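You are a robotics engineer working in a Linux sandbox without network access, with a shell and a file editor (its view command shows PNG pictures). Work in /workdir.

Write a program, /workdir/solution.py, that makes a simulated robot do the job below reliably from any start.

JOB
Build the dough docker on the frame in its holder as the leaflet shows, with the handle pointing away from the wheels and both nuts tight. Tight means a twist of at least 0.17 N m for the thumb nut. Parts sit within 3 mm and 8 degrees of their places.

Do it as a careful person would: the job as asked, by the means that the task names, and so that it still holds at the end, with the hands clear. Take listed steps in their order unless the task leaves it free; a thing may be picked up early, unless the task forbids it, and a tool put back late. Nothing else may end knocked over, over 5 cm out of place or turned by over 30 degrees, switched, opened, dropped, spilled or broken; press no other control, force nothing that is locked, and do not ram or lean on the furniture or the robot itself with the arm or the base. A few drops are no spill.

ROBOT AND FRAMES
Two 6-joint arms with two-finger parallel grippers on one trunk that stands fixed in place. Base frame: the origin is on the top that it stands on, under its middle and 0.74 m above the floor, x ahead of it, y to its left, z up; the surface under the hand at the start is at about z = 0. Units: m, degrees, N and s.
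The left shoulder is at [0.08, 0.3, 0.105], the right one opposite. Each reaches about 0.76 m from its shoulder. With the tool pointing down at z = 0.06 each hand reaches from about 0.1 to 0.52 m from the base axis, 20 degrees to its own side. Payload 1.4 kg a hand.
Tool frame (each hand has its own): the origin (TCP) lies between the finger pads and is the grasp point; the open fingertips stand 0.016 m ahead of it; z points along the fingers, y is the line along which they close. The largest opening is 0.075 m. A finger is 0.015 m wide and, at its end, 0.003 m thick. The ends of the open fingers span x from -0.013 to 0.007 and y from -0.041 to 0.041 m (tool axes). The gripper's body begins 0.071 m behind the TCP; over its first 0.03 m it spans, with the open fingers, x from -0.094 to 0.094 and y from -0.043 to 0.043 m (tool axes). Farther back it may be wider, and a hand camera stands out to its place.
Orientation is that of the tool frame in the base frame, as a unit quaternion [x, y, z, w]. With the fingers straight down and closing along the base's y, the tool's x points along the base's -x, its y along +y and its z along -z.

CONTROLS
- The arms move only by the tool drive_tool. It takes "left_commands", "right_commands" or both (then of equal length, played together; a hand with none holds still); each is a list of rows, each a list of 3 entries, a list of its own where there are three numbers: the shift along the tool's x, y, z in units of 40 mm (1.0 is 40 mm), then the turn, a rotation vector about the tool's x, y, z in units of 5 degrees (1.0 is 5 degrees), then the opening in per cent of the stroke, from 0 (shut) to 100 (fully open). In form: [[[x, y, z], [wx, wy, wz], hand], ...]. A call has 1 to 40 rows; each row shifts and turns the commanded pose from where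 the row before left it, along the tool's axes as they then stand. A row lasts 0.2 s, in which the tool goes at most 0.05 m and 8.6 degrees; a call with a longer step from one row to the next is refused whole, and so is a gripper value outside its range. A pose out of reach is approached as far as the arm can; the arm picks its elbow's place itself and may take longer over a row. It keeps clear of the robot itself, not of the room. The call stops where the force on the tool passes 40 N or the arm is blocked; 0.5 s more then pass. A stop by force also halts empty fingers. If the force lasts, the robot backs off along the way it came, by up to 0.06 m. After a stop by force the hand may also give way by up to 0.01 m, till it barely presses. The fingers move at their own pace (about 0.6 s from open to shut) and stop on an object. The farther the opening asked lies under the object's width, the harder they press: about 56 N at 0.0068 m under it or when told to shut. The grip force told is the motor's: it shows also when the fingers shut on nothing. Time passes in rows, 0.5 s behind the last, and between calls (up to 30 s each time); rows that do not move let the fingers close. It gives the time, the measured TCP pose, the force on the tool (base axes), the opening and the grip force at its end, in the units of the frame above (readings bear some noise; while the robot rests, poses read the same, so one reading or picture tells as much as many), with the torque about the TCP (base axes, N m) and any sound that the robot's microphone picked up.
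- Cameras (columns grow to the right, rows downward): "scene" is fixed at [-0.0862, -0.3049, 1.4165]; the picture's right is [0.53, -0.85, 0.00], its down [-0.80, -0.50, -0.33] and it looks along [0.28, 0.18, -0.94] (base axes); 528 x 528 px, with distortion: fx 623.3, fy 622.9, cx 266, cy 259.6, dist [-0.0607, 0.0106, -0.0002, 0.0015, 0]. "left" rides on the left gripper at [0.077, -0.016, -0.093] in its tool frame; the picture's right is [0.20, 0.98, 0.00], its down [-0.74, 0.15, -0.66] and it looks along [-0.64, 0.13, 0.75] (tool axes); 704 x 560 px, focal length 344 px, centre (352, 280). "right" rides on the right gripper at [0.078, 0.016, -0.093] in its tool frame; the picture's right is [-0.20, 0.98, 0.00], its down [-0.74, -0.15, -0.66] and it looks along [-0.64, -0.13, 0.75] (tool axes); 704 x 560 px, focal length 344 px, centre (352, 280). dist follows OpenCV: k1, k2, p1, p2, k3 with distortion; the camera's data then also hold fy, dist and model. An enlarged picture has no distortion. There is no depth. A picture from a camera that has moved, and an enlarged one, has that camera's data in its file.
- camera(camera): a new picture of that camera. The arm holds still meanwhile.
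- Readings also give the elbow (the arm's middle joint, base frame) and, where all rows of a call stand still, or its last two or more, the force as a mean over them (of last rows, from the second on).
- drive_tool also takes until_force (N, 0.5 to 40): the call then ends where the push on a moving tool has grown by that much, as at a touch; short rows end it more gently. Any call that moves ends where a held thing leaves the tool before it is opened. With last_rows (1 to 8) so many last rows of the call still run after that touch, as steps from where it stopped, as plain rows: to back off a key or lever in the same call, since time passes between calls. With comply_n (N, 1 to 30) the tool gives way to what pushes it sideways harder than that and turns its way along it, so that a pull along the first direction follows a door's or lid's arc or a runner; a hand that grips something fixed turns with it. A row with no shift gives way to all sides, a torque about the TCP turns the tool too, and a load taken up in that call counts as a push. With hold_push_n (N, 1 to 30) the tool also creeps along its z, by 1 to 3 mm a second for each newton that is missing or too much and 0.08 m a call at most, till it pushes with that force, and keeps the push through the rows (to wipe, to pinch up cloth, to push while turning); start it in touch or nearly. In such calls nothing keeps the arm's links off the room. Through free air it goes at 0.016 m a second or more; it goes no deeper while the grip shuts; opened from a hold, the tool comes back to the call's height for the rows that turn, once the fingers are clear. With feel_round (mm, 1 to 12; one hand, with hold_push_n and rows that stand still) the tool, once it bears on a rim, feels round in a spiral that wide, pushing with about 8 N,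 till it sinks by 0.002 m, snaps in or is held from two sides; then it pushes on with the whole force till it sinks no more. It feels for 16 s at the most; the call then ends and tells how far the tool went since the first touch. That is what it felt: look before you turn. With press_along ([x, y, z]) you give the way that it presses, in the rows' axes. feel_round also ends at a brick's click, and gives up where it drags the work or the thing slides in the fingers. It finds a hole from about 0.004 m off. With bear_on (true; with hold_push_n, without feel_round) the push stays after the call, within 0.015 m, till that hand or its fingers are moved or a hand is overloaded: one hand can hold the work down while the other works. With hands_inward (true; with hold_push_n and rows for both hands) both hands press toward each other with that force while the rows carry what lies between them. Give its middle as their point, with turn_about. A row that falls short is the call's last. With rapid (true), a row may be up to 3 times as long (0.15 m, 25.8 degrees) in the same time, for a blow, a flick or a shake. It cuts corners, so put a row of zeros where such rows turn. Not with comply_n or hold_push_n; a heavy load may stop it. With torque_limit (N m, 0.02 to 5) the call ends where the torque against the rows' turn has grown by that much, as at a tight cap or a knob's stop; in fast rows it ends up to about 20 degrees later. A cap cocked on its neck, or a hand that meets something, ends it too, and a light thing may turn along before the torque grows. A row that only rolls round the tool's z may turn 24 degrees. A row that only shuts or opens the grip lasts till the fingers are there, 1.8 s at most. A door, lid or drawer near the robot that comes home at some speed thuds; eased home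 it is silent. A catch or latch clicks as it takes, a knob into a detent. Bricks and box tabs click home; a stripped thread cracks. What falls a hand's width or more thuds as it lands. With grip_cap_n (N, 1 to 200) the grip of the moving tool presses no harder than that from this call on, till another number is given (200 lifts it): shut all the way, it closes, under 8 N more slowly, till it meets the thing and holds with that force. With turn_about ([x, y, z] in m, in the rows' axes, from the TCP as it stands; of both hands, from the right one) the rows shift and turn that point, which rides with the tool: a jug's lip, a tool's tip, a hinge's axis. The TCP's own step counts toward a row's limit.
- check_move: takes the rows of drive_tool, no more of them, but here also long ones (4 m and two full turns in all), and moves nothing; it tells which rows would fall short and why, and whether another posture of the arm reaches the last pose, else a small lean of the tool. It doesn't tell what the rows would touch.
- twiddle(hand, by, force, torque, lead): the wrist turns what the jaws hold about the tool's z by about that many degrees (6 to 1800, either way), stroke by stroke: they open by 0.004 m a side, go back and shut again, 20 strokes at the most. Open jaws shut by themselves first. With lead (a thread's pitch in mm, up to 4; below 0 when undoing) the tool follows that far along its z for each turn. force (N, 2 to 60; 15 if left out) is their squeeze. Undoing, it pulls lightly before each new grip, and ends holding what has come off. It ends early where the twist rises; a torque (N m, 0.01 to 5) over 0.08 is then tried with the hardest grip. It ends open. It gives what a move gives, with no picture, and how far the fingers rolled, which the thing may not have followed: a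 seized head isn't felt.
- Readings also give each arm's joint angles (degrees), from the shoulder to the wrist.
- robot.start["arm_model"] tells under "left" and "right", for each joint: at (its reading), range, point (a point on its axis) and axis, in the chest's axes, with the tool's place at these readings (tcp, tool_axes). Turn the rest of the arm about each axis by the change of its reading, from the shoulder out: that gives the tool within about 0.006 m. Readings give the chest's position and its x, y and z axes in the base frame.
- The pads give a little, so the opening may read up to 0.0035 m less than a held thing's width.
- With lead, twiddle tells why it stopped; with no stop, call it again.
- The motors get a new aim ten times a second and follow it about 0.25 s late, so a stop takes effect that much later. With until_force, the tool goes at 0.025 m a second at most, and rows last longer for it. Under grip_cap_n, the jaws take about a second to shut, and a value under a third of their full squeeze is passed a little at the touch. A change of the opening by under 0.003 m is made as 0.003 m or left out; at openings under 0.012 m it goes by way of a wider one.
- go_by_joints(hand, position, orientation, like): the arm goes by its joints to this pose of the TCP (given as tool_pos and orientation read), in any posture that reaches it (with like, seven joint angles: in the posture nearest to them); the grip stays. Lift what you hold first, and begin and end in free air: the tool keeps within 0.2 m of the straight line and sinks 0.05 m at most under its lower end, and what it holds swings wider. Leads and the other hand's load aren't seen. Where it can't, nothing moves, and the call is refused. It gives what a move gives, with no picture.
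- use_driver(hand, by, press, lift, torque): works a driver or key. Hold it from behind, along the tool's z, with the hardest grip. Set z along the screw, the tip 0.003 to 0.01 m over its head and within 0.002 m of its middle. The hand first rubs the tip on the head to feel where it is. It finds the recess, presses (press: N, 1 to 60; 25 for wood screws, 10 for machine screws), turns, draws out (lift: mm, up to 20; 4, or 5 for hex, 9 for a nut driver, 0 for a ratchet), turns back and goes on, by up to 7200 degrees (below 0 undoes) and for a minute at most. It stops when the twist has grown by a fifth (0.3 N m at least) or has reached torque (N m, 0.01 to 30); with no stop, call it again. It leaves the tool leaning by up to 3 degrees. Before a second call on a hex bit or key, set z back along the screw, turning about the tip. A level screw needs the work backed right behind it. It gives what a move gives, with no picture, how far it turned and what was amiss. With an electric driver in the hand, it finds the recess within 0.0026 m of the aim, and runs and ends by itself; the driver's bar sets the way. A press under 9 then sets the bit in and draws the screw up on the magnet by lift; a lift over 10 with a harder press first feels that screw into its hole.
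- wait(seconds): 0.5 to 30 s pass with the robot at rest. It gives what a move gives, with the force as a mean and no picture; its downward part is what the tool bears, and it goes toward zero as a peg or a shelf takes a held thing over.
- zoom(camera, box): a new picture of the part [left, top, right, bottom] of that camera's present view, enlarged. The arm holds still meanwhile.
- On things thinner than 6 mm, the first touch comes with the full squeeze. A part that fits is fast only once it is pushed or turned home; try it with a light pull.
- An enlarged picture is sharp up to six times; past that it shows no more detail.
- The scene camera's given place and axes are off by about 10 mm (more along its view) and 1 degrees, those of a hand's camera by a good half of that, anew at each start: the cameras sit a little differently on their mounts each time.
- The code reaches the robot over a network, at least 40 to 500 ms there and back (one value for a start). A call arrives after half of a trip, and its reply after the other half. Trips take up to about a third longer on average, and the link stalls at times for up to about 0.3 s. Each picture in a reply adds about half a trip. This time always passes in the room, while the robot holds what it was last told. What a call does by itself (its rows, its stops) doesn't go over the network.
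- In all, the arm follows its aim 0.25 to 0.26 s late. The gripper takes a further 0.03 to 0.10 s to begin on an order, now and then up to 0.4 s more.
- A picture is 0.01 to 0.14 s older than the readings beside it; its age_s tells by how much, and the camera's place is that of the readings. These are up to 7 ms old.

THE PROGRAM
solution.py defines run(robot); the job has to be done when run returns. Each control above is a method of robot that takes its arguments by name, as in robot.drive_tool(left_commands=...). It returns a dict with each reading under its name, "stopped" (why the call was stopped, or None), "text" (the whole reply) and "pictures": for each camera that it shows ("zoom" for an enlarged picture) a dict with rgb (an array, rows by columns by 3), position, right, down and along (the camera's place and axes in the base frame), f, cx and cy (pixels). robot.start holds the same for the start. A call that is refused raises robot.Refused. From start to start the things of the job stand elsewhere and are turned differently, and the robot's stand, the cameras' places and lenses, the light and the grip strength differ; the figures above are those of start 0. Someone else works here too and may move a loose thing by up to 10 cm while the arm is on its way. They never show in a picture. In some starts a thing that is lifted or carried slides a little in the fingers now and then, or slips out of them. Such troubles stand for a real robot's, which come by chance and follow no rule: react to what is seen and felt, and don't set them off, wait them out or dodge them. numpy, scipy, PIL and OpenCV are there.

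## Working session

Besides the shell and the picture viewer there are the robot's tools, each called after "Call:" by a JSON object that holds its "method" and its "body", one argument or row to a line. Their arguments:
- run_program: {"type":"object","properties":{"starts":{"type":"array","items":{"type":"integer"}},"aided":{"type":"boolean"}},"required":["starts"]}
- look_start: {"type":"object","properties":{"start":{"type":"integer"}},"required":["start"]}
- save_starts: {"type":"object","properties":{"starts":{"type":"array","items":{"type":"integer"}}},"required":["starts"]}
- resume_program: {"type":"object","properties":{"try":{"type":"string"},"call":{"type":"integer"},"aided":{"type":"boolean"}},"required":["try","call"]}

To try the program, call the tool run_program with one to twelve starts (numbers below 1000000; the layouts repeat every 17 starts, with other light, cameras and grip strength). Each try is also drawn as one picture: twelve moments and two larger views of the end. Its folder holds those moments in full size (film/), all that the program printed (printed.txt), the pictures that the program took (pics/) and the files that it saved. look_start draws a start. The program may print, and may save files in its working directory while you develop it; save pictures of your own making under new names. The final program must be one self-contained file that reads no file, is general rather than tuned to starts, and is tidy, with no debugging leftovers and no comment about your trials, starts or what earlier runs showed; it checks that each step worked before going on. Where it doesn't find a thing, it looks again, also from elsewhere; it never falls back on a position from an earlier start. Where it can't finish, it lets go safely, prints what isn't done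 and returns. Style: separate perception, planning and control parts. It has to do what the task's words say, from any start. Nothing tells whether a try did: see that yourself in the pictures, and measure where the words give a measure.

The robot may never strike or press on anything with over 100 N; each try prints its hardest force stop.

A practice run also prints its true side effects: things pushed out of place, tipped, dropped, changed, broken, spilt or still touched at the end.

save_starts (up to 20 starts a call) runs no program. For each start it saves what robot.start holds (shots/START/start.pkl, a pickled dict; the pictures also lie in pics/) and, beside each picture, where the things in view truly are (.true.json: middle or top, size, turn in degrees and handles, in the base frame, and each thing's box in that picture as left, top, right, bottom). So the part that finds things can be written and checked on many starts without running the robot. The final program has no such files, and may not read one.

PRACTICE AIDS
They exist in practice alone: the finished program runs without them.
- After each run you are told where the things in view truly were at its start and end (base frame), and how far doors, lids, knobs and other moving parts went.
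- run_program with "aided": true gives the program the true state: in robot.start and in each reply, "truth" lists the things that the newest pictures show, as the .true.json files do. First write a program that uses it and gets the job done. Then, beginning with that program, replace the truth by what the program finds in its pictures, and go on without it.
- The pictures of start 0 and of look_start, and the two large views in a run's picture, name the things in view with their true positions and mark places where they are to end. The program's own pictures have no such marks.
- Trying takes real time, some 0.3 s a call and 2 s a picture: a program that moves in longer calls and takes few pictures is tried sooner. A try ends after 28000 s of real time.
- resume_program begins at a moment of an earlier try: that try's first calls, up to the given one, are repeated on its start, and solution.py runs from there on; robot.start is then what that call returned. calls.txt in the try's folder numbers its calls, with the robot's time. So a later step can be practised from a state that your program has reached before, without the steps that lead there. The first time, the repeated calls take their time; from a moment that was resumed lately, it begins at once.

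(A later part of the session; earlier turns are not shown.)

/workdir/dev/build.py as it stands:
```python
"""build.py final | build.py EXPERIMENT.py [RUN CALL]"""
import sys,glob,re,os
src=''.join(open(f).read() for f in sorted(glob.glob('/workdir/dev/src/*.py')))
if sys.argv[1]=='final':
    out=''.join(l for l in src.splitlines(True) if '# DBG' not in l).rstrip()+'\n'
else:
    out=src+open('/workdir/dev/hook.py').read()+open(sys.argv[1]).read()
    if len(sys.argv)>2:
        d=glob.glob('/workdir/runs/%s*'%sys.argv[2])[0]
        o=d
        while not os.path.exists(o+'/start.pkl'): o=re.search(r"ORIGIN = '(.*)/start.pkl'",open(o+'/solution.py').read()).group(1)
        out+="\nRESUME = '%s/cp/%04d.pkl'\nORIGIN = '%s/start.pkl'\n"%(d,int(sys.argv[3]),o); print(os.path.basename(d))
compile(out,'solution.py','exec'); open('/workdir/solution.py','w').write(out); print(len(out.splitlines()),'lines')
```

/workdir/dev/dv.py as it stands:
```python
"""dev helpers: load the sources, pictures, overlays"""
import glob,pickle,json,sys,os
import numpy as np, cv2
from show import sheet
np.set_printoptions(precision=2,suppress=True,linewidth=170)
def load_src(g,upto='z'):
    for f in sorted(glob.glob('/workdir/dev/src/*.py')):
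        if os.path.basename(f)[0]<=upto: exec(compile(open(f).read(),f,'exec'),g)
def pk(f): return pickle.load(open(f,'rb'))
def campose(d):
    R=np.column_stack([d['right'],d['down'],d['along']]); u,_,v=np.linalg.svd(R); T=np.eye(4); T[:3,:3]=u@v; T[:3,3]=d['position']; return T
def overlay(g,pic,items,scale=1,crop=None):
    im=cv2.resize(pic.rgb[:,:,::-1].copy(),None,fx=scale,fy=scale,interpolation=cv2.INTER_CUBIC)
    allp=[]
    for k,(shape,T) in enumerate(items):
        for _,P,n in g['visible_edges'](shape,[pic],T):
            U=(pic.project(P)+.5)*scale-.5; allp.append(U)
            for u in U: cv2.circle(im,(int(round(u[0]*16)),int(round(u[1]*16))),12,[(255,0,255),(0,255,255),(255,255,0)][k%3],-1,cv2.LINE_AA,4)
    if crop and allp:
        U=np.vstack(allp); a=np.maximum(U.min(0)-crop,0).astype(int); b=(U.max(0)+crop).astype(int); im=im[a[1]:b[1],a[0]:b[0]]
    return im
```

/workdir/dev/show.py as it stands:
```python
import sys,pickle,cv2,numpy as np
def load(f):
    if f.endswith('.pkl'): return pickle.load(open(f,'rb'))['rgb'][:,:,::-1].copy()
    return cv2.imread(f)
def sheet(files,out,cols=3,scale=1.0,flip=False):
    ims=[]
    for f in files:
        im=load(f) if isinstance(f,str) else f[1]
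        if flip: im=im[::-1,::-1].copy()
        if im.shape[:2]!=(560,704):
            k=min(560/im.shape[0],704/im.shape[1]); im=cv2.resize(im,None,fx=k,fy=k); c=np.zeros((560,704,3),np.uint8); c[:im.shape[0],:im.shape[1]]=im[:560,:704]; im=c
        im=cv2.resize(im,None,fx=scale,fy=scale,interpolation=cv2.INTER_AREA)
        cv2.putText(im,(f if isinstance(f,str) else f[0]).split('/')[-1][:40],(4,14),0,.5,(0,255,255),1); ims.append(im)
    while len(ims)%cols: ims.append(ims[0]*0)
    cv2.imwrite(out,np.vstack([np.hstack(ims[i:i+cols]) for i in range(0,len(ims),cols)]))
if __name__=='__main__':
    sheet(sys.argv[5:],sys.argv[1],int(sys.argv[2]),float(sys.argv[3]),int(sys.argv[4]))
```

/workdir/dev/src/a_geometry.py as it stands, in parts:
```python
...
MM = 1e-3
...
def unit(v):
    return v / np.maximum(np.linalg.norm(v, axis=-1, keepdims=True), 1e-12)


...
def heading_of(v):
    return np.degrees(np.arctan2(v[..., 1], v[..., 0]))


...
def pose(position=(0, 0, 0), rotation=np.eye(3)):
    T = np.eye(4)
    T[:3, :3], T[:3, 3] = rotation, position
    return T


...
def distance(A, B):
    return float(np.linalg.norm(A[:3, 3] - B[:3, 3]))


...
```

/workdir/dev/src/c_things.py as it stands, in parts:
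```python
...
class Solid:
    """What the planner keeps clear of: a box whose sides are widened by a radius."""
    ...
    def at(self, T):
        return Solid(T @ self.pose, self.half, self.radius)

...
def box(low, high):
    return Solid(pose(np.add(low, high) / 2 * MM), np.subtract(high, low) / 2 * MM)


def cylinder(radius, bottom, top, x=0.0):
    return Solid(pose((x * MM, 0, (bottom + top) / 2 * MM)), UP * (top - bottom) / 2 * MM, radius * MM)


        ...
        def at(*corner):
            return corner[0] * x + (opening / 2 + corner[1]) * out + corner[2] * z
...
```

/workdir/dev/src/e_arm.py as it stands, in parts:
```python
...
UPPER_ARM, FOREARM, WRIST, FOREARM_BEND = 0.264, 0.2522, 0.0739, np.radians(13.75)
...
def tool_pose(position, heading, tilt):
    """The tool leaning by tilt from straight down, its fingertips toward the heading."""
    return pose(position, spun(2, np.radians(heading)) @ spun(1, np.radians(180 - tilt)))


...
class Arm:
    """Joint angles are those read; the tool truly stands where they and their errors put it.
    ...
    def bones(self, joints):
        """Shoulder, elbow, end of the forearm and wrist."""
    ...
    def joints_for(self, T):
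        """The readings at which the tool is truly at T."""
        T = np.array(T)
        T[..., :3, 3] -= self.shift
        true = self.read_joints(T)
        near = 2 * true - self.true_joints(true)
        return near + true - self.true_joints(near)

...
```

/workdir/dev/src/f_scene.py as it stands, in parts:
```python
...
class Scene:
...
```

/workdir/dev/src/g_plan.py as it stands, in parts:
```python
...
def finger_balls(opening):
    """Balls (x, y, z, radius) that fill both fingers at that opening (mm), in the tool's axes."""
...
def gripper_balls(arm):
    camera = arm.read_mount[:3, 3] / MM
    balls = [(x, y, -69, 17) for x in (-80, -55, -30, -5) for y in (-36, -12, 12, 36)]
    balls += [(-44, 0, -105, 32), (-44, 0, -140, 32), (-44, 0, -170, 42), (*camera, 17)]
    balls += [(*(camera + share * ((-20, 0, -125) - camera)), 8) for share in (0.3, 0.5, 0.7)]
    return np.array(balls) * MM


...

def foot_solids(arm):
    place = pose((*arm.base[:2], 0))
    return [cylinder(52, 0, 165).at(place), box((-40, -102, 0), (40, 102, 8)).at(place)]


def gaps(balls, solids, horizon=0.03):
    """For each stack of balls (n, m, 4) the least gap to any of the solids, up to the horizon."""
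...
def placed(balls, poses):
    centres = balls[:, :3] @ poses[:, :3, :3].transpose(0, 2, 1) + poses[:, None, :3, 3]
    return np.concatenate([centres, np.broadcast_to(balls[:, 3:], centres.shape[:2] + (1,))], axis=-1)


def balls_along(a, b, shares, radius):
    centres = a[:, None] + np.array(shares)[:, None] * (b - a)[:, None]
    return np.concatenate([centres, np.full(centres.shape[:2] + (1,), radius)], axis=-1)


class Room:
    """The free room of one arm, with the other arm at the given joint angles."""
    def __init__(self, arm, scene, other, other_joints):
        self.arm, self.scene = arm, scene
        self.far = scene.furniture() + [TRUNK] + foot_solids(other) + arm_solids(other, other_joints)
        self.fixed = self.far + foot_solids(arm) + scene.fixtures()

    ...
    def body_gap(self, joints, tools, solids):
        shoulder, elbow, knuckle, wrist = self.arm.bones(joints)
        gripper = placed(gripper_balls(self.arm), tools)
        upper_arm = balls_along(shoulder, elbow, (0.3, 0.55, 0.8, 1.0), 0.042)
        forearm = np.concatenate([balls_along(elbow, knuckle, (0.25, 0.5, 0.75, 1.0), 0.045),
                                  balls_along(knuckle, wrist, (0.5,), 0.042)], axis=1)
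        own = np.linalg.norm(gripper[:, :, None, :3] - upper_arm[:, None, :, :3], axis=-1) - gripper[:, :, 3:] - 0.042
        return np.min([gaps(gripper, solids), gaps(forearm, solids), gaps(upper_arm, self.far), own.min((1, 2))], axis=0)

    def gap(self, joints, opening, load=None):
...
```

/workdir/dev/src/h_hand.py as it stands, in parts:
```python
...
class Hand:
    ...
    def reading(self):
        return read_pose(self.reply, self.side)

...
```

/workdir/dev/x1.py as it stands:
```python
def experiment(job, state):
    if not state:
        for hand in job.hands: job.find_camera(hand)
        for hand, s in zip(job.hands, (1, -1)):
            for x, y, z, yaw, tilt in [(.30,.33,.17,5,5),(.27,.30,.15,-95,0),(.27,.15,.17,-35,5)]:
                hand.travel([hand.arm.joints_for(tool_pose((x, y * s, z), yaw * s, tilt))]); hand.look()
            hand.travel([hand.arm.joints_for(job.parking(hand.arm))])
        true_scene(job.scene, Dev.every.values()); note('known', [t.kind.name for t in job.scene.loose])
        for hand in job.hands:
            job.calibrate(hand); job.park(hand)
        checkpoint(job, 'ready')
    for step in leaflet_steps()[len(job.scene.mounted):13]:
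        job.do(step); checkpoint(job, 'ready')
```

```bash
cd /workdir/dev; export OMP_NUM_THREADS=1; cat > t14.py <<'EOF'
from dv import *
load_src(globals(),'g')
import re,collections
def data():
    B=[];OK=[]
    for n in (0,9):
        st=pk(f'/workdir/runs/013_start{n}/start.pkl'); arms={h:Arm(h,st) for h in ('left','right')}
        for o in pk(f'/workdir/runs/013_start{n}/self.pkl'):
            a=arms[o['side']]; Q=o['Q']; m=re.search(r'\(row (\d+): (.*?); short by ([\d.]+) m',o['text'])
            mir=np.array([1,1,1,1,1,1]) if o['side']=='left' else np.array([-1,1,1,1,-1,-1])
            if not m: OK.append(Q[1:]*mir); continue
            k=int(m.group(1)); P=a.reading(Q[k-1:k+1]); d=distance(*P); s=np.clip(1-float(m.group(3))/d,0,1)
            B.append((m.group(2),(Q[k-1]+s*(Q[k]-Q[k-1]))*mir,Q[k]*mir,d,float(m.group(3)))); OK.append(Q[1:k]*mir)
    return arms['left'],B,np.vstack(OK)
if __name__=='__main__':
    a,B,OK=data(); print(collections.Counter(b[0] for b in B))
    for b in B[:400:4]:
        q=b[1]; T=a.reading(q); c=(T@a.read_mount)[:3,3]; w=a.bones(q)[-1]; t=T[:3,3]
        f=lambda p:'%4.0f %4.0f %4.0f |%4.0f'%(np.linalg.norm((p-a.base)[:2])*1e3,heading_of(p-a.base),p[2]*1e3,np.linalg.norm(p[:2])*1e3)
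        print(b[0][-12:],q.round(0),'tcp',f(t),' cam',f(c),' wrist',f(w),'%.0f/%.0f'%(b[4]*1e3,b[3]*1e3))
EOF
python t14.py
```

```text
Counter({"the arm would meet the robot's body": 652, 'the arm would meet the other arm': 10})
robot's body [-62. -29. 136.  75.  10.  36.] tcp  114  -34   90 | 282  cam   76    3  189 | 334  wrist  140  -62  249 | 217 4/3
robot's body [-91.   3. 109.  78.   6.  15.] tcp  205  -83  105 | 129  cam  143  -82  209 | 178  wrist  272  -91  260 |  62 10/9
robot's body [-81. -18. 141.  14. -13.  13.] tcp  309  -86   72 |  81  cam  189  -83   84 | 140  wrist  226  -81  221 | 122 11/11
robot's body [-66.  15. 131.  67.   0.   1.] tcp  106  -65   13 | 230  cam   94  -74  133 | 227  wrist  234  -66  128 | 177 6/4
robot's body [ 45. -30. 142.  42.  -1.   3.] tcp  206   45   65 | 490  cam   95   38  113 | 383  wrist  170   45  233 | 457 3/3
he other arm [-87.  43.  65.  64.  -6.  35.] tcp  454  -86   40 | 177  cam  372  -80  116 | 143  wrist  462  -87  212 | 182 6/15
robot's body [-98. -24. 140.  38. -14.  26.] tcp  232 -103   60 |  74  cam  127  -89  104 | 184  wrist  194  -98  227 | 113 5/9
robot's body [ 17. -28. 134.  77.  -7. -28.] tcp  105   -5   94 | 334  cam   89  -45  194 | 267  wrist  143   17  254 | 395 4/3
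robot's body [-31. -41. 149.  64.  35. -66.] tcp  129   -3   51 | 349  cam  107  -62   81 | 234  wrist  109  -31  212 | 288 3/3
robot's body [-93.  -6. 104.  80.  -1.  -4.] tcp  206  -95  150 | 104  cam  130 -104  241 | 176  wrist  245  -93  317 |  72 7/8
robot's body [-32. -47. 138.  77.  17. -55.] tcp  102  -24   97 | 300  cam   99  -88  157 | 211  wrist   90  -32  269 | 286 3/3
robot's body [-32. -43. 141.  45. -21.  21.] tcp  205  -45  112 | 257  cam   89  -32  130 | 288  wrist  134  -32  265 | 287 5/7
robot's body [-94.  10.  83.  83.  -0.   6.] tcp  286  -93  170 |  46  cam  202  -95  258 | 108  wrist  318  -94  340 |  41 6/10
robot's body [-97.  -1. 126.  70.  11.  33.] tcp  164  -77   63 | 170  cam  127  -66  175 | 215  wrist  230  -97  207 |  78 4/5
robot's body [-64. -22. 138.  55.  -0.  -3.] tcp  163  -65   54 | 200  cam   77  -81  134 | 235  wrist  179  -64  226 | 197 6/7
robot's body [-101.  -42.  149.   22.   15.  -10.] tcp  253  -93  103 |  67  cam  141 -108   99 | 166  wrist  152 -101  240 | 154 4/10
robot's body [-96.  -7. 110.  78. -11. -61.] tcp  225 -114  139 |  99  cam  229 -129  244 | 149  wrist  240  -96  295 |  70 12/9
robot's body [-69. -37. 140.  66.  -4.  49.] tcp  134  -60   77 | 223  cam   92  -15  152 | 314  wrist  127  -69  248 | 210 8/6
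robot's body [-98.  13. 100.  79.  25.  49.] tcp  275  -76  120 | 130  cam  241  -72  236 | 151  wrist  314  -98  248 |  22 4/10
robot's body [-69. -29. 141.  69.  21. -89.] tcp  136  -61   53 | 220  cam  174  -99  113 | 133  wrist  139  -69  224 | 203 6/4
robot's body [-76.  15. 101.  65. -44.  90.] tcp  343  -90   84 |  74  cam  319  -69   97 | 172  wrist  333  -76  234 | 144 15/11
robot's body [  2. -33. 133.  67.  -1.   5.] tcp  141    3  101 | 366  cam   44   -5  173 | 314  wrist  144    2  273 | 367 4/4
robot's body [-89. -15. 136.  13.   8.  -7.] tcp  334  -85   86 |  92  cam  219  -94   95 |  93  wrist  245  -89  233 |  86 8/12
robot's body [-34.  -2. 130.  84. -18. -20.] tcp  105  -72   94 | 220  cam  111  -77  215 | 210  wrist  201  -34  202 | 293 7/4
robot's body [-48. -38. 139.  48.   1.  -1.] tcp  193  -48   95 | 247  cam   82  -60  136 | 250  wrist  146  -48  260 | 248 8/6
robot's body [-62. -53. 142.  59.  31. -33.] tcp  155  -38  110 | 275  cam   73  -87  126 | 236  wrist   93  -62  263 | 241 4/4
robot's body [-90. -13. 135.  57.   0.   8.] tcp  164  -88   43 | 151  cam   83  -89  133 | 225  wrist  203  -90  211 | 114 9/8
robot's body [-83.  -6. 124.  49.  -5.  34.] tcp  253  -81   59 | 112  cam  170  -67  131 | 192  wrist  252  -83  231 | 104 11/10
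robot's body [-46. -20. 140.  68.  -9. -20.] tcp  110  -68   56 | 222  cam   83 -101  162 | 223  wrist  163  -46  211 | 252 4/6
robot's body [-17.  -9. 135.  63.   7.  15.] tcp  139   -3   43 | 353  cam   77    3  147 | 333  wrist  202  -17  198 | 350 7/4
robot's body [-102.   -7.  115.   80.   17.   44.] tcp  193  -78  131 | 150  cam  155  -66  240 | 201  wrist  228 -102  275 |  78 5/7
robot's body [ 71.   9. 127.  73.  -8.  -6.] tcp  125   57   44 | 425  cam  110   50  164 | 406  wrist  240   71  166 | 544 5/3
robot's body [-83.  -1. 120.  39.  36. -50.] tcp  326  -71   78 | 168  cam  273  -91   96 |  59  wrist  287  -83  232 |  95 3/11
robot's body [-92. -12. 155. -12.  36. -27.] tcp  308  -76   25 | 133  cam  221  -95   10 |  90  wrist  215  -92  151 | 100 10/9
robot's body [-26. -53. 133.  72. -22.  30.] tcp  123  -45  138 | 259  cam   23   24  171 | 320  wrist   74  -26  299 | 296 4/6
robot's body [-95.   1. 126.  81.   1.   2.] tcp  104  -93   77 | 203  cam   81 -103  195 | 225  wrist  222  -95  202 |  89 5/5
robot's body [ -4. -41. 132.  66.  -4.  12.] tcp  146   -4  119 | 355  cam   39    3  175 | 318  wrist  122   -4  289 | 344 4/26
robot's body [ 21. -57. 146.  69.   8. -23.] tcp   93   25   72 | 369  cam   50  -67  128 | 266  wrist   70   21  242 | 349 4/4
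robot's body [-94.   4.  91.  57.  -4.   8.] tcp  365  -95  177 |  69  cam  251  -95  221 |  63  wrist  322  -94  344 |  43 10/12
robot's body [-74.  27.  92.  74. -42. 103.] tcp  350  -87   52 |  90  cam  348  -68   67 | 194  wrist  365  -74  202 | 168 6/13
robot's body [-85. -14. 131.  75.   2.   6.] tcp  112  -80   77 | 206  cam   54  -85  184 | 254  wrist  188  -85  231 | 136 4/5
robot's body [-21.  16. 133.  66.  -0.   1.] tcp   98  -21    7 | 306  cam   89  -30  127 | 290  wrist  229  -21  119 | 351 6/4
robot's body [-58.  -1. 136.  61. -11. -27.] tcp  135  -80   24 | 186  cam  125  -98  138 | 181  wrist  209  -58  165 | 210 5/6
robot's body [-80.   7. 125.  56.  -5. -19.] tcp  202  -87   17 | 121  cam  158 -101  122 | 148  wrist  265  -80  174 | 115 4/8
robot's body [ 55. -37. 143.  72. -33.  72.] tcp  123   28   70 | 396  cam   88   92  110 | 392  wrist  118   55  233 | 416 3/3
robot's body [-47. -26. 144.  64. -18.  95.] tcp  142  -51   33 | 241  cam  164  -13   98 | 343  wrist  146  -47  205 | 250 6/6
robot's body [  6. -32. 136.  79.   2.  21.] tcp   80   22   90 | 356  cam   31   87  188 | 337  wrist  127    6  253 | 365 3/3
robot's body [-89.  -7. 133.  66.   2.   5.] tcp  130  -85   47 | 184  cam   73  -91  154 | 234  wrist  207  -89  201 | 113 9/6
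robot's body [-81.  17. 112.  66.   1.   4.] tcp  219  -79   28 | 131  cam  169  -83  138 | 155  wrist  305  -81  176 | 107 5/8
robot's body [-25.  -5. 133.  64.   3.   7.] tcp  134  -20   40 | 315  cam   77  -24  147 | 299  wrist  212  -25  192 | 327 5/5
robot's body [-25. -24. 141.  45.  -5.  17.] tcp  192  -25   45 | 319  cam   91  -16  108 | 312  wrist  181  -25  217 | 317 4/5
robot's body [-23. -31. 134.  65.  -0.  20.] tcp  145  -17   88 | 325  cam   56    5  164 | 327  wrist  152  -23  260 | 314 5/5
robot's body [-46. -41. 137.  53.  -6.   9.] tcp  185  -49  112 | 242  cam   70  -49  151 | 269  wrist  135  -46  277 | 255 8/8
robot's body [-43. -41. 134.  59.  -7.  13.] tcp  168  -46  115 | 252  cam   57  -39  162 | 285  wrist  130  -43  283 | 263 7/7
he other arm [-75.  57.  42.  33. -26.  21.] tcp  640  -80   91 | 371  cam  528  -76   85 | 283  wrist  547  -75  225 | 303 4/20
robot's body [ 53. -25. 150.  56.  -7. -64.] tcp  131   26   18 | 399  cam  158    1  120 | 374  wrist  141   53  178 | 437 3/3
robot's body [-83.  12. 119.  71.  -3.  -1.] tcp  170  -87   40 | 148  cam  135  -93  156 | 173  wrist  272  -83  178 |  96 11/8
robot's body [  6. -37. 144.  69.  27. -75.] tcp  122   24   58 | 389  cam  129  -29  105 | 294  wrist  117    6  226 | 358 3/3
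he other arm [-80.  46.  65.  15.   7.  -5.] tcp  630  -78   87 | 369  cam  513  -81   77 | 248  wrist  519  -80  218 | 261 15/20
robot's body [-68. -11. 138.  52.   0.  16.] tcp  163  -64   24 | 202  cam   86  -56  116 | 253  wrist  203  -68  191 | 175 4/5
robot's body [-86.   0. 126.  63.   2.   6.] tcp  174  -83   42 | 151  cam  111  -86  146 | 201  wrist  243  -86  199 |  95 8/8
robot's body [-82. -19. 140.  29. -12.  19.] tcp  257  -87   51 |  87  cam  145  -78   89 | 182  wrist  210  -82  215 | 128 9/11
robot's body [ 76. -25. 149.  55. -14. -63.] tcp  152   45   31 | 441  cam  167   26  139 | 428  wrist  147   76  183 | 453 5/3
robot's body [ 17. -41. 132.  64.  -5.  11.] tcp  155   15  122 | 401  cam   46   21  174 | 332  wrist  126   17  291 | 382 4/4
robot's body [-91.  -5. 112.  65.  -0.  -0.] tcp  239  -92  110 |  81  cam  152  -97  192 | 155  wrist  260  -91  281 |  67 10/9
robot's body [-23. -35. 142.  70.  25. -71.] tcp  123   -8   65 | 337  cam  130  -59  116 | 226  wrist  124  -23  234 | 305 4/3
robot's body [-90.   2. 114.  41.   4. -10.] tcp  331  -89   79 |  73  cam  230  -98  133 |  78  wrist  304  -90  249 |  61 13/12
robot's body [-95. -13. 138.  32.  31. -45.] tcp  263  -82   45 | 106  cam  203 -107   70 | 106  wrist  223  -95  203 |  88 9/11
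robot's body [ 16. -58. 140.  80.  22. -45.] tcp   82   40  103 | 373  cam   64  -61  148 | 261  wrist   52   16  270 | 333 4/3
robot's body [-12. -63. 142.  78.  16. -33.] tcp   77    4   93 | 335  cam   56 -109  140 | 251  wrist   44  -12  261 | 308 3/3
robot's body [-103.  -10.  106.   58.   30.  -45.] tcp  302  -92  176 |  49  cam  241 -114  201 |  88  wrist  254 -103  333 |  52 10/10
robot's body [-90.  11. 113.  79.   9.  14.] tcp  183  -79   77 | 155  cam  144  -80  192 | 180  wrist  279  -90  211 |  62 3/7
robot's body [-59. -34. 138.  52.  -9.  20.] tcp  183  -62   85 | 200  cam   77  -48  136 | 267  wrist  153  -59  254 | 218 3/7
robot's body [-62. -21. 141.  63.   3.  36.] tcp  125  -46   43 | 257  cam   83  -13  142 | 315  wrist  165  -62  206 | 207 3/4
robot's body [-93.  -4. 107.  73.   0.  -4.] tcp  226  -94  128 |  87  cam  147 -103  215 | 159  wrist  259  -93  297 |  62 10/8
robot's body [ 23. -33. 134.  62.  -3.  11.] tcp  160   23   97 | 418  cam   57   28  162 | 345  wrist  151   23  269 | 410 4/3
robot's body [-92.  11.  85.  82. -15.  82.] tcp  324  -92  153 |  54  cam  310  -74  221 | 145  wrist  323  -92  325 |  56 13/12
robot's body [-80. -27. 145.  22. -14.  16.] tcp  263  -86   64 |  85  cam  146  -80   84 | 179  wrist  191  -80  218 | 145 7/9
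robot's body [-17. -34. 136.  55.  -5.  13.] tcp  179  -19   92 | 335  cam   71  -13  146 | 312  wrist  153  -17  262 | 328 4/5
robot's body [-86.   1. 109.  47. -12.  27.] tcp  332  -89  105 |  73  cam  229  -80  155 | 124  wrist  302  -86  274 |  80 9/11
robot's body [-81.  20. 105.  82. -10.  -7.] tcp  202  -91   70 | 113  cam  181  -94  189 | 128  wrist  311  -81  197 | 110 3/9
robot's body [-92.  14. 103.  73.  22.  43.] tcp  277  -73   97 | 146  cam  232  -68  208 | 170  wrist  316  -92  233 |  53 9/10
robot's body [-85. -12. 135.  10. -10.   9.] tcp  349  -89   85 |  84  cam  228  -88   91 | 100  wrist  258  -85  229 |  92 12/12
robot's body [-88.   8. 105.  58.  -7.  41.] tcp  311  -86   81 |  81  cam  237  -74  157 | 146  wrist  318  -88  253 |  74 5/11
robot's body [-92. -13. 132.  74.  10.  27.] tcp  124  -68   79 | 213  cam   82  -50  188 | 262  wrist  187  -92  227 | 126 5/4
robot's body [-79.  48.  63.  59.  -4.  23.] tcp  469  -78    7 | 222  cam  378  -75   83 | 172  wrist  479  -79  179 | 228 11/15
robot's body [  3. -32. 131.  78.  -0.   7.] tcp  104    5  109 | 349  cam   20   -1  197 | 310  wrist  136    3  278 | 364 3/3
robot's body [-87.  13. 103.  68.  -0.   3.] tcp  266  -86   71 |  85  cam  196  -89  170 | 121  wrist  322  -87  234 |  81 14/11
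robot's body [ -3. -32. 142.  43. -11.  21.] tcp  204   -8   69 | 377  cam   95    5  113 | 345  wrist  164   -3  236 | 367 5/5
robot's body [-83.   6. 117.  56.  -1.  -2.] tcp  246  -84   44 | 103  cam  169  -90  135 | 144  wrist  286  -83  211 |  97 5/10
robot's body [-94.  -3.  99.  63.   4. -10.] tcp  303  -93  166 |  44  cam  204 -103  224 | 102  wrist  282  -94  337 |  45 7/10
robot's body [-81.   0. 110.  45. -31.  47.] tcp  348  -91  117 |  72  cam  262  -75  142 | 136  wrist  303  -81  274 | 105 14/12
robot's body [-107.  -20.  123.   43.   44.  -44.] tcp  290  -88  159 |  71  cam  225 -111  154 |  93  wrist  223 -107  295 |  87 4/10
robot's body [-88.  26.  94.  55.   1. -18.] tcp  358  -89   27 |  87  cam  286  -98  113 |  26  wrist  384  -88  197 | 113 3/12
robot's body [-54. -34. 136.  85. -38.  96.] tcp  121  -88  100 | 191  cam  108  -26  127 | 298  wrist  116  -54  258 | 243 4/6
robot's body [-46. -24. 143.  63. -36.  77.] tcp  153  -71   47 | 190  cam  118  -22   81 | 307  wrist  153  -46  206 | 252 7/8
robot's body [-87.   1. 136.  58.   6.  19.] tcp  137  -73   11 | 196  cam   89  -66  122 | 239  wrist  216  -87  159 | 111 4/5
robot's body [-86. -12. 136.  54.   1. -89.] tcp  211  -97   34 |  97  cam  249 -114  126 |  85  wrist  204  -86  201 | 123 4/8
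robot's body [-86.  -3. 121.  58.   2.  21.] tcp  227  -80   64 | 125  cam  146  -73  153 | 190  wrist  256  -86  232 |  92 7/10
robot's body [-104.   -9.  118.   50.   48.  -58.] tcp  302  -85  138 |  86  cam  258 -109  134 |  60  wrist  257 -104  275 |  51 6/11
```

```bash
cd /workdir/dev; export OMP_NUM_THREADS=1; cat > t15.py <<'EOF'
from t14 import *
a,B,OK=data(); Qb=np.array([b[1] for b in B if 'body' in b[0]]); Qo=OK[np.random.default_rng(0).permutation(len(OK))[:4000]]
def prep(Q): return a.reading(Q),a.bones(Q)
Pb,Po=prep(Qb),prep(Qo)
def seg(C,A,Bb):
    A=np.broadcast_to(A,C[:,0].shape)[:,None];Bb=np.broadcast_to(Bb,C[:,0].shape)[:,None]; d=Bb-A; t=np.clip(np.sum((C-A)*d,-1)/np.sum(d*d,-1),0,1); return np.linalg.norm(C-A-t[...,None]*d,axis=-1)
cam=a.read_mount[:3,3]*1e3
balls0=np.array([(*cam,30),(0,0,0,25),(-40,30,-65,30),(-40,-30,-65,30),(-80,0,-65,30),(-44,0,-120,40),(-44,0,-166,45),(20,0,-110,25),(0,0,-30,30)],float)
nb=len(balls0)
o0=np.array([45,0,30, 50,105, 50,0,200,0,0, 45,45,30,105])
def gapsf(x,P,detail=False):
    T,(sh,el,kn,wr)=P; b=x[:4*nb].reshape(-1,4)*MM; o=x[4*nb:]*MM
    C=placed(b,T); r=C[...,3]; C=C[...,:3]
    u=unit(el-sh)
    g1=seg(C,sh+u*o[1],el-u*o[2])-r-o[0]
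    g2=seg(C,np.r_[a.base[:2],0],np.r_[a.base[:2],o[4]])-r-o[3]
    F=np.stack([el+(kn-el)*s for s in (.25,.5,.75,1)],1); C2=np.concatenate([C,F],1); r2=np.concatenate([r,np.broadcast_to([o[10]]*3+[o[11]],(len(r),4))],1)
    g3=seg(C2,np.r_[o[8],0,o[6]],np.r_[o[9],0,o[7]])-r2-o[5]
    G=np.concatenate([g1,g2,g3],1)/MM
    return G if detail else G.min(1)
x0=np.r_[balls0.ravel(),o0]
def res(x): return np.r_[gapsf(x,Pb),np.minimum(gapsf(x,Po),0),(x-x0)*.05]
r=least_squares(res,x0,loss='soft_l1',f_scale=3,max_nfev=60); x=r.x
print(x[:4*nb].reshape(-1,4).round(0),x[4*nb:].round(0))
G=gapsf(x,Pb,True); g=G.min(1); print(np.percentile(g,[0,1,5,25,50,75,95,99,100]),np.percentile(gapsf(x,Po),[0,.1,1]))
k=G.argmin(1); print(collections.Counter([('upper','base','trunk')[min(i//nb,2)]+str(i-min(i//nb,2)*nb) for i in k]))
for i in np.argsort(-np.abs(g))[:15]: print(Qb[i].round(0),g[i].round(1),k[i])
EOF
time python t15.py
```

```text
[[  69.  -18. -147.   22.]
 [   1.   28.   -6.   13.]
 [ -44.   31.  -89.   52.]
 [  -6.  -28.    1.   17.]
 [ -89.  -64.  -62.   -0.]
 [ -45.    3. -120.   35.]
 [ -36.  -17.  -79.   54.]
 [  20.   -9. -112.   19.]
 [ -12.   48.  -10.   18.]] [ 61.  35.  30.  52. 105.  37.  29. 282.  19. -89.  75.  77.  30. 105.]
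[-30.73 -11.81  -7.4   -2.39   0.35   3.61  15.13  39.89  73.7 ] [-25.76 -12.31  -2.81]
Counter({'upper0': 260, 'trunk6': 86, 'trunk4': 81, 'trunk3': 81, 'upper2': 34, 'upper6': 22, 'trunk0': 21, 'trunk12': 17, 'trunk2': 16, 'upper8': 8, 'trunk8': 5, 'base8': 5, 'trunk11': 3, 'trunk9': 3, 'base0': 3, 'upper7': 2, 'trunk10': 2, 'upper1': 2, 'upper3': 1})
[-79.  48.  63.  59.  -4.  23.] 73.7 27
[-85.  36.  69.  53.   1.  -2.] 63.1 28
[-81.  49.  68.  19.  36. -29.] 59.5 27
[-84.  28.  91.  19.  13. -13.] 53.5 18
[-84.  53.  37.  85.   6. -57.] 51.6 27
[-66.  -4. 130.  68. -13. -27.] 50.3 0
[-38.   6. 139.  59. -28. -30.] 42.0 17
[-86. -24. 145.  50. -13.  58.] 37.8 0
[-58.  -1. 136.  61. -11. -27.] 37.7 0
[-88. -19. 146.  46.   9. -56.] 32.9 24
[ 69.  25. 120.  81. -10.  -9.] 32.1 0
[-93. -23. 134.  67.  -2. -25.] 31.7 22
[-68.  14. 127.  70. -15. -13.] 31.7 0
[-80. -16. 135.  65.  -6. -23.] 31.0 0
[-101.   24.  101.   28.   34.  -48.] -30.7 29
real	0m30.541s
user	0m26.983s
sys	0m3.552s
```

```bash
cd /workdir/dev; export OMP_NUM_THREADS=1; cat > t16.py <<'EOF'
from t14 import *
a,B,OK=data(); Qb=np.array([b[1] for b in B if 'body' in b[0]]); rng=np.random.default_rng(0)
def prep(Q): return a.reading(Q),a.bones(Q)
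def seg(C,A,Bb):
    A=np.broadcast_to(A,C[:,0].shape)[:,None];Bb=np.broadcast_to(Bb,C[:,0].shape)[:,None]; d=Bb-A; t=np.clip(np.sum((C-A)*d,-1)/np.sum(d*d,-1),0,1); return np.linalg.norm(C-A-t[...,None]*d,axis=-1)
cam=a.read_mount[:3,3]*1e3
if __name__=='__main__':
  own=Qb[Qb[:,0]>-58]; Qo=OK[(OK[:,2]>115)]; Qo=Qo[rng.permutation(len(Qo))[:2500]]; print(len(own),len(Qo))
  Pb,Po=prep(own),prep(Qo)
  balls0=np.array([(*cam,35),(60,-16,-120,25),(0,38,8,20),(0,-38,8,20),(-30,45,-60,30),(-30,-45,-60,30),(-44,0,-120,40)],float); nb=len(balls0)
  o0=np.array([40,0,0,45,105.])
  def gapsf(x,P,detail=False):
    T,(sh,el,kn,wr)=P; b=x[:4*nb].reshape(-1,4)*MM; o=x[4*nb:]*MM
    C=placed(b,T); r=C[...,3]; C=C[...,:3]; u=unit(el-sh); n=unit((kn-el)-u*np.sum(u*(kn-el),1,keepdims=True))
    G=np.concatenate([seg(C,sh+n*o[1],el+n*o[2])-r-o[0],seg(C,np.r_[a.base[:2],0],np.r_[a.base[:2],o[4]])-r-o[3]],1)/MM
    return G if detail else G.min(1)
  x0=np.r_[balls0.ravel(),o0]
  def res(x): return np.r_[gapsf(x,Pb),np.minimum(gapsf(x,Po),0),(x-x0)*.1]
  best=None
  for k in range(4):
    r=least_squares(res,x0+rng.normal(size=len(x0))*8*(k>0),loss='soft_l1',f_scale=3,max_nfev=40); print(r.cost)
    if best is None or r.cost<best.cost: best=r
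  x=best.x; print(x[:4*nb].reshape(-1,4).round(0),x[4*nb:].round(0))
  G=gapsf(x,Pb,True); g=G.min(1); print(np.percentile(g,[0,1,5,25,50,75,95,99,100]),np.percentile(gapsf(x,Po),[0,.1,1]))
  k=G.argmin(1); print(collections.Counter([('upper','base','trunk')[min(i//nb,2)]+str(i-min(i//nb,2)*nb) for i in k]))
  for i in np.argsort(-np.abs(g))[:15]: print(own[i].round(0),g[i].round(1),k[i])
EOF
time python t16.py
```

```text
256 2500
1893.0801481360547
1987.888795911041
1936.4141054263591
1831.0615788424266
[[  88.  -14. -117.   25.]
 [  85.  -28. -101.   17.]
 [ -14.   40.  -23.   32.]
 [   4.  -46.  -32.   18.]
 [  -7.   49.  -58.   29.]
 [ -15.  -51.  -65.   37.]
 [ -44.    0. -120.   40.]] [ 25.  14. -14.  55.  81.]
[-11.89  -8.62  -4.35  -1.54   0.23   2.21  12.86  27.48  40.33] [-20.82  -7.01  -0.43]
Counter({'upper0': 135, 'upper1': 48, 'upper4': 18, 'upper5': 11, 'base4': 10, 'base0': 9, 'upper3': 8, 'upper2': 8, 'base2': 7, 'base1': 2})
[ 69.  25. 120.  81. -10.  -9.] 40.3 0
[-38.   6. 139.  59. -28. -30.] 33.0 11
[ 73. -14. 135.  68. -10. -16.] 28.0 0
[-58. -42. 160.  11. -27.  19.] 27.1 7
[ 71.   9. 127.  73.  -8.  -6.] 24.2 0
[-40.  13. 135.  65. -22. -27.] 24.2 9
[ 69.  18. 131.  67.  -7. -10.] 23.5 0
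[ 83.   0. 135.  63. -12. -12.] 22.1 0
[-46. -24. 143.  63. -36.  77.] 16.4 5
[-52.  -1. 129.  77.  -4.  -8.] 16.2 0
[ 44. -32. 149.  56.   2. -30.] 14.1 11
[ 47.  14. 124.  82.   1.   1.] 13.9 0
[-57. -48. 156.  30.  29. -22.] 13.0 7
[-46. -20. 140.  68.  -9. -20.] 12.8 4
[ 60.   9. 133.  67.  -7.  -7.] 12.2 0
real	0m13.784s
user	0m13.678s
sys	0m0.104s
```

```bash
cd /workdir/dev; export OMP_NUM_THREADS=1; cat > t17.py <<'EOF'
from t16 import *
Qo=OK[rng.permutation(len(OK))[:6000]]
def parts(Q,op=75):
    T,(sh,el,kn,wr)=prep(Q)
    gb=np.vstack([gripper_balls(a)[:19],np.array([(*(cam+(9,0,-22)),22),(*cam,17)])*MM]); G=placed(gb,T); Fi=placed(finger_balls(op),T)
    fore=np.concatenate([balls_along(el,kn,(.25,.5,.75,1),.045),balls_along(kn,wr,(.5,),.042)],1)
    up=lambda C:(seg(C[...,:3],sh,el)-C[...,3]).min(1)/MM
    base,plate=foot_solids(a)
    f=lambda C,s:gaps(C,[s],.3)/MM
    return dict(cam_up=up(G[:,-2:]),grip_up=up(G[:,:-2]),fing_up=up(Fi),cam_base=f(G[:,-2:],base),grip_base=f(G[:,:-2],base),fing_base=f(Fi,base),plate=f(np.concatenate([G,Fi],1),plate),
        trunk_g=f(G,cylinder(58,0,200)),trunk_f=f(Fi,cylinder(58,0,200)),trunk_a=f(fore,cylinder(58,0,200)))
b,o=parts(Qb),parts(Qo); K=list(b); Bm=np.array([b[k] for k in K]).T; Om=np.array([o[k] for k in K]).T
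for k in K: print(k,np.percentile(o[k],[0,.2,1,3]).round(0),np.percentile(b[k],[0,1,5,10,20]).round(0))
m0=np.percentile(Om,.2,axis=0)
r=least_squares(lambda m:np.r_[(Bm-m).min(1),np.minimum((Om-m).min(1),0)*.6],m0,loss='soft_l1',f_scale=3); m=r.x
g=(Bm-m).min(1); k=(Bm-m).argmin(1); print(dict(zip(K,m.round(0))))
for i,n in enumerate(K): 
    if (k==i).any(): print(n,(k==i).sum(),np.percentile(g[k==i],[0,10,50,90,97,100]).round(0))
for i in np.argsort(-g)[:15]: print(Qb[i].round(0),g[i].round(1),K[k[i]],a.reading(Qb[i])[:3,3])
EOF
time python t17.py
```

```text
cam_up [-0. 30. 37. 44.] [24. 27. 33. 36. 40.]
grip_up [43. 53. 65. 80.] [38. 43. 56. 67. 91.]
fing_up [25. 51. 60. 76.] [39. 47. 51. 61. 92.]
cam_base [-39. -20. -12.  -2.] [-28. -24. -19. -12.  -6.]
grip_base [-21.  -1.  15.  32.] [-22.  -7.   7.  19.  43.]
fing_base [-11.   4.  18.  33.] [-10.  -0.  11.  19.  44.]
plate [-2. 11. 26. 45.] [-2.  2. 20. 32. 58.]
trunk_g [-55. -40. -23.  -4.] [-59. -52. -40. -35. -27.]
trunk_f [-50. -34. -18.   3.] [-52. -47. -38. -31. -17.]
trunk_a [-9. 10. 34. 61.] [-45. -16.   6.  20.  34.]
{'cam_up': np.float64(38.0), 'grip_up': np.float64(48.0), 'fing_up': np.float64(50.0), 'cam_base': np.float64(-23.0), 'grip_base': np.float64(-20.0), 'fing_base': np.float64(-57.0), 'plate': np.float64(13.0), 'trunk_g': np.float64(-36.0), 'trunk_f': np.float64(-28.0), 'trunk_a': np.float64(7.0)}
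cam_up 213 [-14.  -6.   1.   6.  14.  23.]
grip_up 23 [-10.  -7.   1.   9.  11.  13.]
fing_up 45 [-7. -3.  0.  7. 13. 15.]
cam_base 11 [-6. -4.  0.  3.  4.  4.]
plate 47 [-15. -15.   4.  22.  26.  38.]
trunk_g 92 [-22. -13.   1.  15.  19.  48.]
trunk_f 149 [-23. -15.   1.  18.  25.  27.]
trunk_a 72 [-53. -23.   3.  19.  35.  48.]
[-84.  28.  91.  19.  13. -13.] 48.0 trunk_a [ 0.14 -0.21  0.07]
[-85.  36.  69.  53.   1.  -2.] 47.6 trunk_g [ 0.1  -0.17  0.07]
[-79.  48.  63.  59.  -4.  23.] 43.2 trunk_a [ 0.15 -0.16  0.01]
[-93.  14.  77.  61.  24. -37.] 42.0 trunk_g [ 0.08 -0.11  0.19]
[-93. -23. 134.  67.  -2. -25.] 38.3 plate [0.03 0.16 0.08]
[-80.  -7. 156. -27.   2.  -1.] 35.5 trunk_a [ 0.13 -0.04  0.02]
[-84.  53.  37.  85.   6. -57.] 32.3 trunk_a [ 0.09 -0.17  0.08]
[-81.  49.  68.  19.  36. -29.] 26.8 trunk_a [ 0.23 -0.27  0.04]
[-73.  21. 118.  64. -14. -29.] 26.7 trunk_f [0.06 0.1  0.01]
[-84.   9.  86.  82.   4. -61.] 26.5 trunk_f [ 0.06 -0.    0.16]
[-74.  27.  92.  74. -42. 103.] 26.2 trunk_f [ 0.08 -0.05  0.05]
[-61. -38. 156.  13.   7.  -4.] 26.1 plate [0.19 0.09 0.06]
[-76.  12. 114.  56.  -3. -35.] 25.3 trunk_f [0.09 0.04 0.03]
[-78.  36.  79.  84.  -7. -13.] 25.3 trunk_f [ 0.09 -0.01  0.06]
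[-81.  31.  83.  78.  -3.  -8.] 25.3 trunk_f [ 0.09 -0.01  0.06]
real	0m0.883s
user	0m0.738s
sys	0m0.140s
```

```bash
cd /workdir/dev; export OMP_NUM_THREADS=1; python - <<'EOF'
import re
p='src/g_plan.py'; s=open(p).read()
s=s.replace("""(-44, 0, -170, 42), (*camera, 17)]
""","""(-44, 0, -170, 42)]
    balls += [(*camera, 17), (*(camera + (9, 0, -22)), 20)]
""")
s=s.replace("""def foot_solids(arm):
    place = pose((*arm.base[:2], 0))
    return [cylinder(52, 0, 165).at(place), box((-40, -102, 0), (40, 102, 8)).at(place)]
""","""def foot_solids(arm, berth):
    \"\"\"An arm's foot, with the berth (mm) that the robot itself gives it.\"\"\"
    place = pose((*arm.base[:2], 0))
    plate = Solid(place, np.array([40, 102, 8 + berth]) * MM, berth * MM)
    return [cylinder(20 + berth, 0, 135 + berth).at(place), plate]
""")
s=s.replace("foot_solids(other) +","foot_solids(other, 70) +").replace("foot_solids(arm) +","foot_solids(arm, 28) +")
s=s.replace("""        own = np.linalg.norm(gripper[:, :, None, :3] - upper_arm[:, None, :, :3], axis=-1) - gripper[:, :, 3:] - 0.042
        return np.min([gaps(gripper, solids), gaps(forearm, solids), gaps(upper_arm, self.far), own.min((1, 2))], axis=0)
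""","""        hand = np.concatenate([gripper, placed(np.array([(0, 0, -0.01, 0.045)]), tools)], axis=1)
        offsets, along = hand[..., :3] - shoulder[:, None], unit(elbow - shoulder)[:, None]
        offsets -= np.clip(np.sum(offsets * along, -1, keepdims=True), 0, UPPER_ARM) * along
        own = np.min(np.linalg.norm(offsets, axis=-1) - hand[..., 3], axis=1) - 0.05
        return np.min([gaps(gripper, solids), gaps(forearm, solids), gaps(upper_arm, self.far), own], axis=0)
""")
open(p,'w').write(s)
EOF
cat > t18.py <<'EOF'
from t16 import *
st=pk('/workdir/runs/013_start0/start.pkl'); b=Arm('right',st)
room=Room(a,Scene(),b,b.joints_for(tool_pose((.24,-.42,.22),-30,30)))
def gp(Q):
    T=a.reading(Q); return np.minimum(room.body_gap(Q,T,room.fixed),gaps(placed(finger_balls(40),T),room.fixed))/MM
Qa=np.array([x[1] for x in B]); g=gp(Qa); print(np.percentile(g,[5,25,50,75,90,97,99,100]))
for i in np.argsort(-g)[:15]: print(B[i][0][-10:],Qa[i].round(0),g[i].round(1),a.reading(Qa[i])[:3,3])
EOF
python t18.py; python t13.py 0 2 5 11 13 16
```

```text
[-61.57 -35.11 -16.35  -7.93  -1.72   5.55   8.64  16.85]
bot's body [-69. -37. 140.  66.  -4.  49.] 16.8 [0.13 0.18 0.08]
bot's body [ 33. -35. 139.  71.  11. -74.] 12.7 [0.17 0.36 0.07]
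bot's body [-57. -48. 156.  30.  29. -22.] 12.5 [0.22 0.17 0.07]
bot's body [-69. -37. 155.  18.  -6.   6.] 11.0 [0.14 0.07 0.05]
bot's body [-67.  33. 107.  74. -25. -25.] 10.1 [0.06 0.07 0.02]
bot's body [-88. -19. 146.  46.   9. -56.] 9.5 [0.06 0.13 0.01]
bot's body [-66. -31. 153.  20.  -0.   0.] 8.8 [0.16 0.08 0.04]
bot's body [-93. -23. 134.  67.  -2. -25.] 8.6 [0.03 0.16 0.08]
bot's body [-61. -38. 156.  13.   7.  -4.] 8.5 [0.19 0.09 0.06]
bot's body [-92. -13. 132.  74.  10.  27.] 8.3 [0.11 0.18 0.08]
bot's body [-38. -35. 146.  60. -11.  55.] 8.2 [0.17 0.22 0.04]
bot's body [-109.  -31.  144.   57.   22.  -64.] 7.9 [0.03 0.14 0.05]
bot's body [-86. -24. 145.  50. -13.  58.] 7.6 [0.07 0.13 0.03]
bot's body [-80.  17. 118.  61.  10.  27.] 7.3 [0.15 0.1  0.01]
bot's body [ 54. -38. 138.  74.  -8. -51.] 7.1 [0.17 0.35 0.1 ]
layout 0 15 True
  handle       left  [ 0.41 -0.19] pick  -82/ 35 put   30/ 35 [37.  0. 20.] cost 7.5  1.6s [0.45 0.21]
  handle       right [0.45 0.21] pick   30/ 45 put -270/ 45 [39.  0. 19.] cost 1.5  0.1s 
  top link     left  [ 0.34 -0.22] pick  -90/ 45 put  -90/ 45 [-7.  0. 18.] cost 2.5  0.1s 
layout 2 15 True
  spacer ring  NONE [array([0.14, 0.29])] [np.float64(0.0), np.float64(0.0)] [[np.float64(inf), np.float64(inf)]]
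  handle       right [ 0.24 -0.1 ] pick   15/ 35 put -270/ 35 [ 8.  0. 22.] cost 1.3  0.2s 
  top link     left  [ 0.3  -0.27] pick  -88/ 45 put  -90/ 45 [-7.  0. 18.] cost 2.2  0.1s 
  thumb nut    right [ 0.43 -0.18] pick   -2/ -5 put   50/ -5 [ 1.  0. 22.] cost 10.4  0.6s [ 0.24 -0.08]
layout 5 15 True
  handle       right [ 0.45 -0.32] pick  -78/ 45 put -270/ 45 [39.  0. 19.] cost 3.4  0.1s 
  sleeve       NONE [array([ 0.11, -0.19])] [np.float64(0.1), np.float64(0.0)] [[np.float64(inf), np.float64(inf)]]
  top link     left  [ 0.34 -0.21] pick  -90/ 45 put  -90/ 45 [-7.  0. 18.] cost 2.5  0.1s 
layout 11 16 True
  handle       right [ 0.39 -0.15] pick  -71/ 25 put   90/ 25 [ 6.  0. 30.] cost 8.3  1.5s [0.18 0.06]
  handle       left  [0.18 0.06] pick  -90/ 45 put  -45/ 45 [-7.  0. 29.] cost 1.5  0.1s 
  top link     right [ 0.54 -0.27] pick  -45/ 30 put   90/ 30 [-3.  0. 19.] cost 7.2  0.5s [0.18 0.  ]
  top link     left  [0.18 0.  ] pick  -90/ 40 put  -45/ 40 [-6.  0. 18.] cost 0.4  0.0s 
layout 13 15 True
  spacer ring  left  [0.13 0.16] pick  -34/ 10 put  -30/ 10 [-1.  0. 19.] cost 6.6  0.5s [0.26 0.2 ]
  handle       right [ 0.65 -0.41] pick -249/-45 put -240/-45 [-7.  0. 29.] cost 36.2  1.6s [ 0.25 -0.15]
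  handle       left  [ 0.25 -0.15] pick  -60/ 45 put  -45/ 45 [-7.  0. 29.] cost 1.1  0.1s 
  top link     right [ 0.53 -0.26] pick  -41/ 30 put   90/ 30 [-3.  0. 19.] cost 7.2  0.5s [0.18 0.  ]
  top link     left  [0.18 0.  ] pick  -90/ 40 put  -45/ 40 [-6.  0. 18.] cost 0.4  0.0s 
  thumb nut    right [ 0.56 -0.16] pick   82/ 40 put   25/ 40 [-8.  0. 22.] cost 4.4  0.1s 
layout 16 15 True
  handle       right [ 0.53 -0.09] pick   88/ 30 put   30/ 30 [-3.  0. 22.] cost 10.6  1.6s [0.31 0.15]
  handle       left  [0.31 0.15] pick   30/ 45 put  -90/ 45 [-7.  0. 21.] cost 4.4  0.1s 
  top link     left  [ 0.35 -0.21] pick  -86/ 45 put  -90/ 45 [-7.  0. 18.] cost 2.4  0.1s 
```

```bash
cd /workdir/dev; python build.py x1.py 011 195
```

```text
011_start0
1522 lines
```

Call:
{"method": "resume_program", "body": {
  "try": "011_start0",
  "call": 195,
  "aided": true
}}

```text
start 0: the program ran to its end; ended at 533 s after 294 calls; force stops 0; side effects: none; picture: runs/014_start0/film.png
truly, at the start (base frame, m): docker wheel middle [0.524, -0.135, 0.007], turned 58.0 degrees; spacer ring middle [0.41, 0.391, 0.005], turned -180.0 degrees; docker wheel middle [0.266, 0.417, 0.007], turned 150.0 degrees; spacer ring middle [0.305, 0.243, 0.005], turned 13.0 degrees; docker wheel middle [0.233, 0.193, 0.007], turned 3.0 degrees; spacer ring middle [0.366, 0.233, 0.005], turned -22.0 degrees; docker wheel middle [0.312, 0.147, 0.007], turned -101.0 degrees; spacer ring middle [0.312, 0.311, 0.005], turned 64.0 degrees; docker wheel middle [0.445, 0.131, 0.007], turned -150.0 degrees; long sleeve middle [0.366, -0.412, 0.021], turned -48.0 degrees; long sleeve middle [0.593, -0.406, 0.021], turned -81.0 degrees; docker handle middle [0.405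, -0.136, 0.013], turned 98.0 degrees; top link middle [0.345, -0.22, 0.016], turned -90.0 degrees; thumb nut middle [0.501, -0.296, 0.009], turned 165.0 degrees; thumb nut middle [0.287, -0.088, 0.009], turned 102.0 degrees; docker frame middle [0.45, -0.01, 0.081], turned -90.0 degrees
truly, at the end (base frame, m): docker wheel middle [0.45, 0.016, 0.099], turned 87.0 degrees; spacer ring middle [0.45, 0.016, 0.064], turned 135.0 degrees; docker wheel middle [0.45, 0.016, 0.052], turned 79.0 degrees; docker wheel middle [0.45, 0.016, 0.123], turned -67.0 degrees; spacer ring middle [0.45, 0.016, 0.111], turned -40.0 degrees; docker wheel middle [0.45, 0.016, 0.028], turned -101.0 degrees; docker wheel middle [0.45, 0.016, 0.076], turned -173.0 degrees; long sleeve middle [0.354, -0.448, 0.021], turned -48.0 degrees; long sleeve middle [0.45, -0.036, 0.042], turned 2.0 degrees; docker handle middle [0.45, -0.092, 0.105], turned -90.0 degrees; top link middle [0.45, -0.01, 0.136], turned -90.0 degrees; thumb nut middle [0.501, -0.296, 0.009], turned 165.0 degrees; thumb nut middle [0.287, -0.088, 0.009], turned 102.0 degrees; docker frame middle [0.45, -0.01, 0.081], turned -90.0 degrees; leaflet middle [0.688, -0.044, 0.133], turned -90.0 degrees
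```

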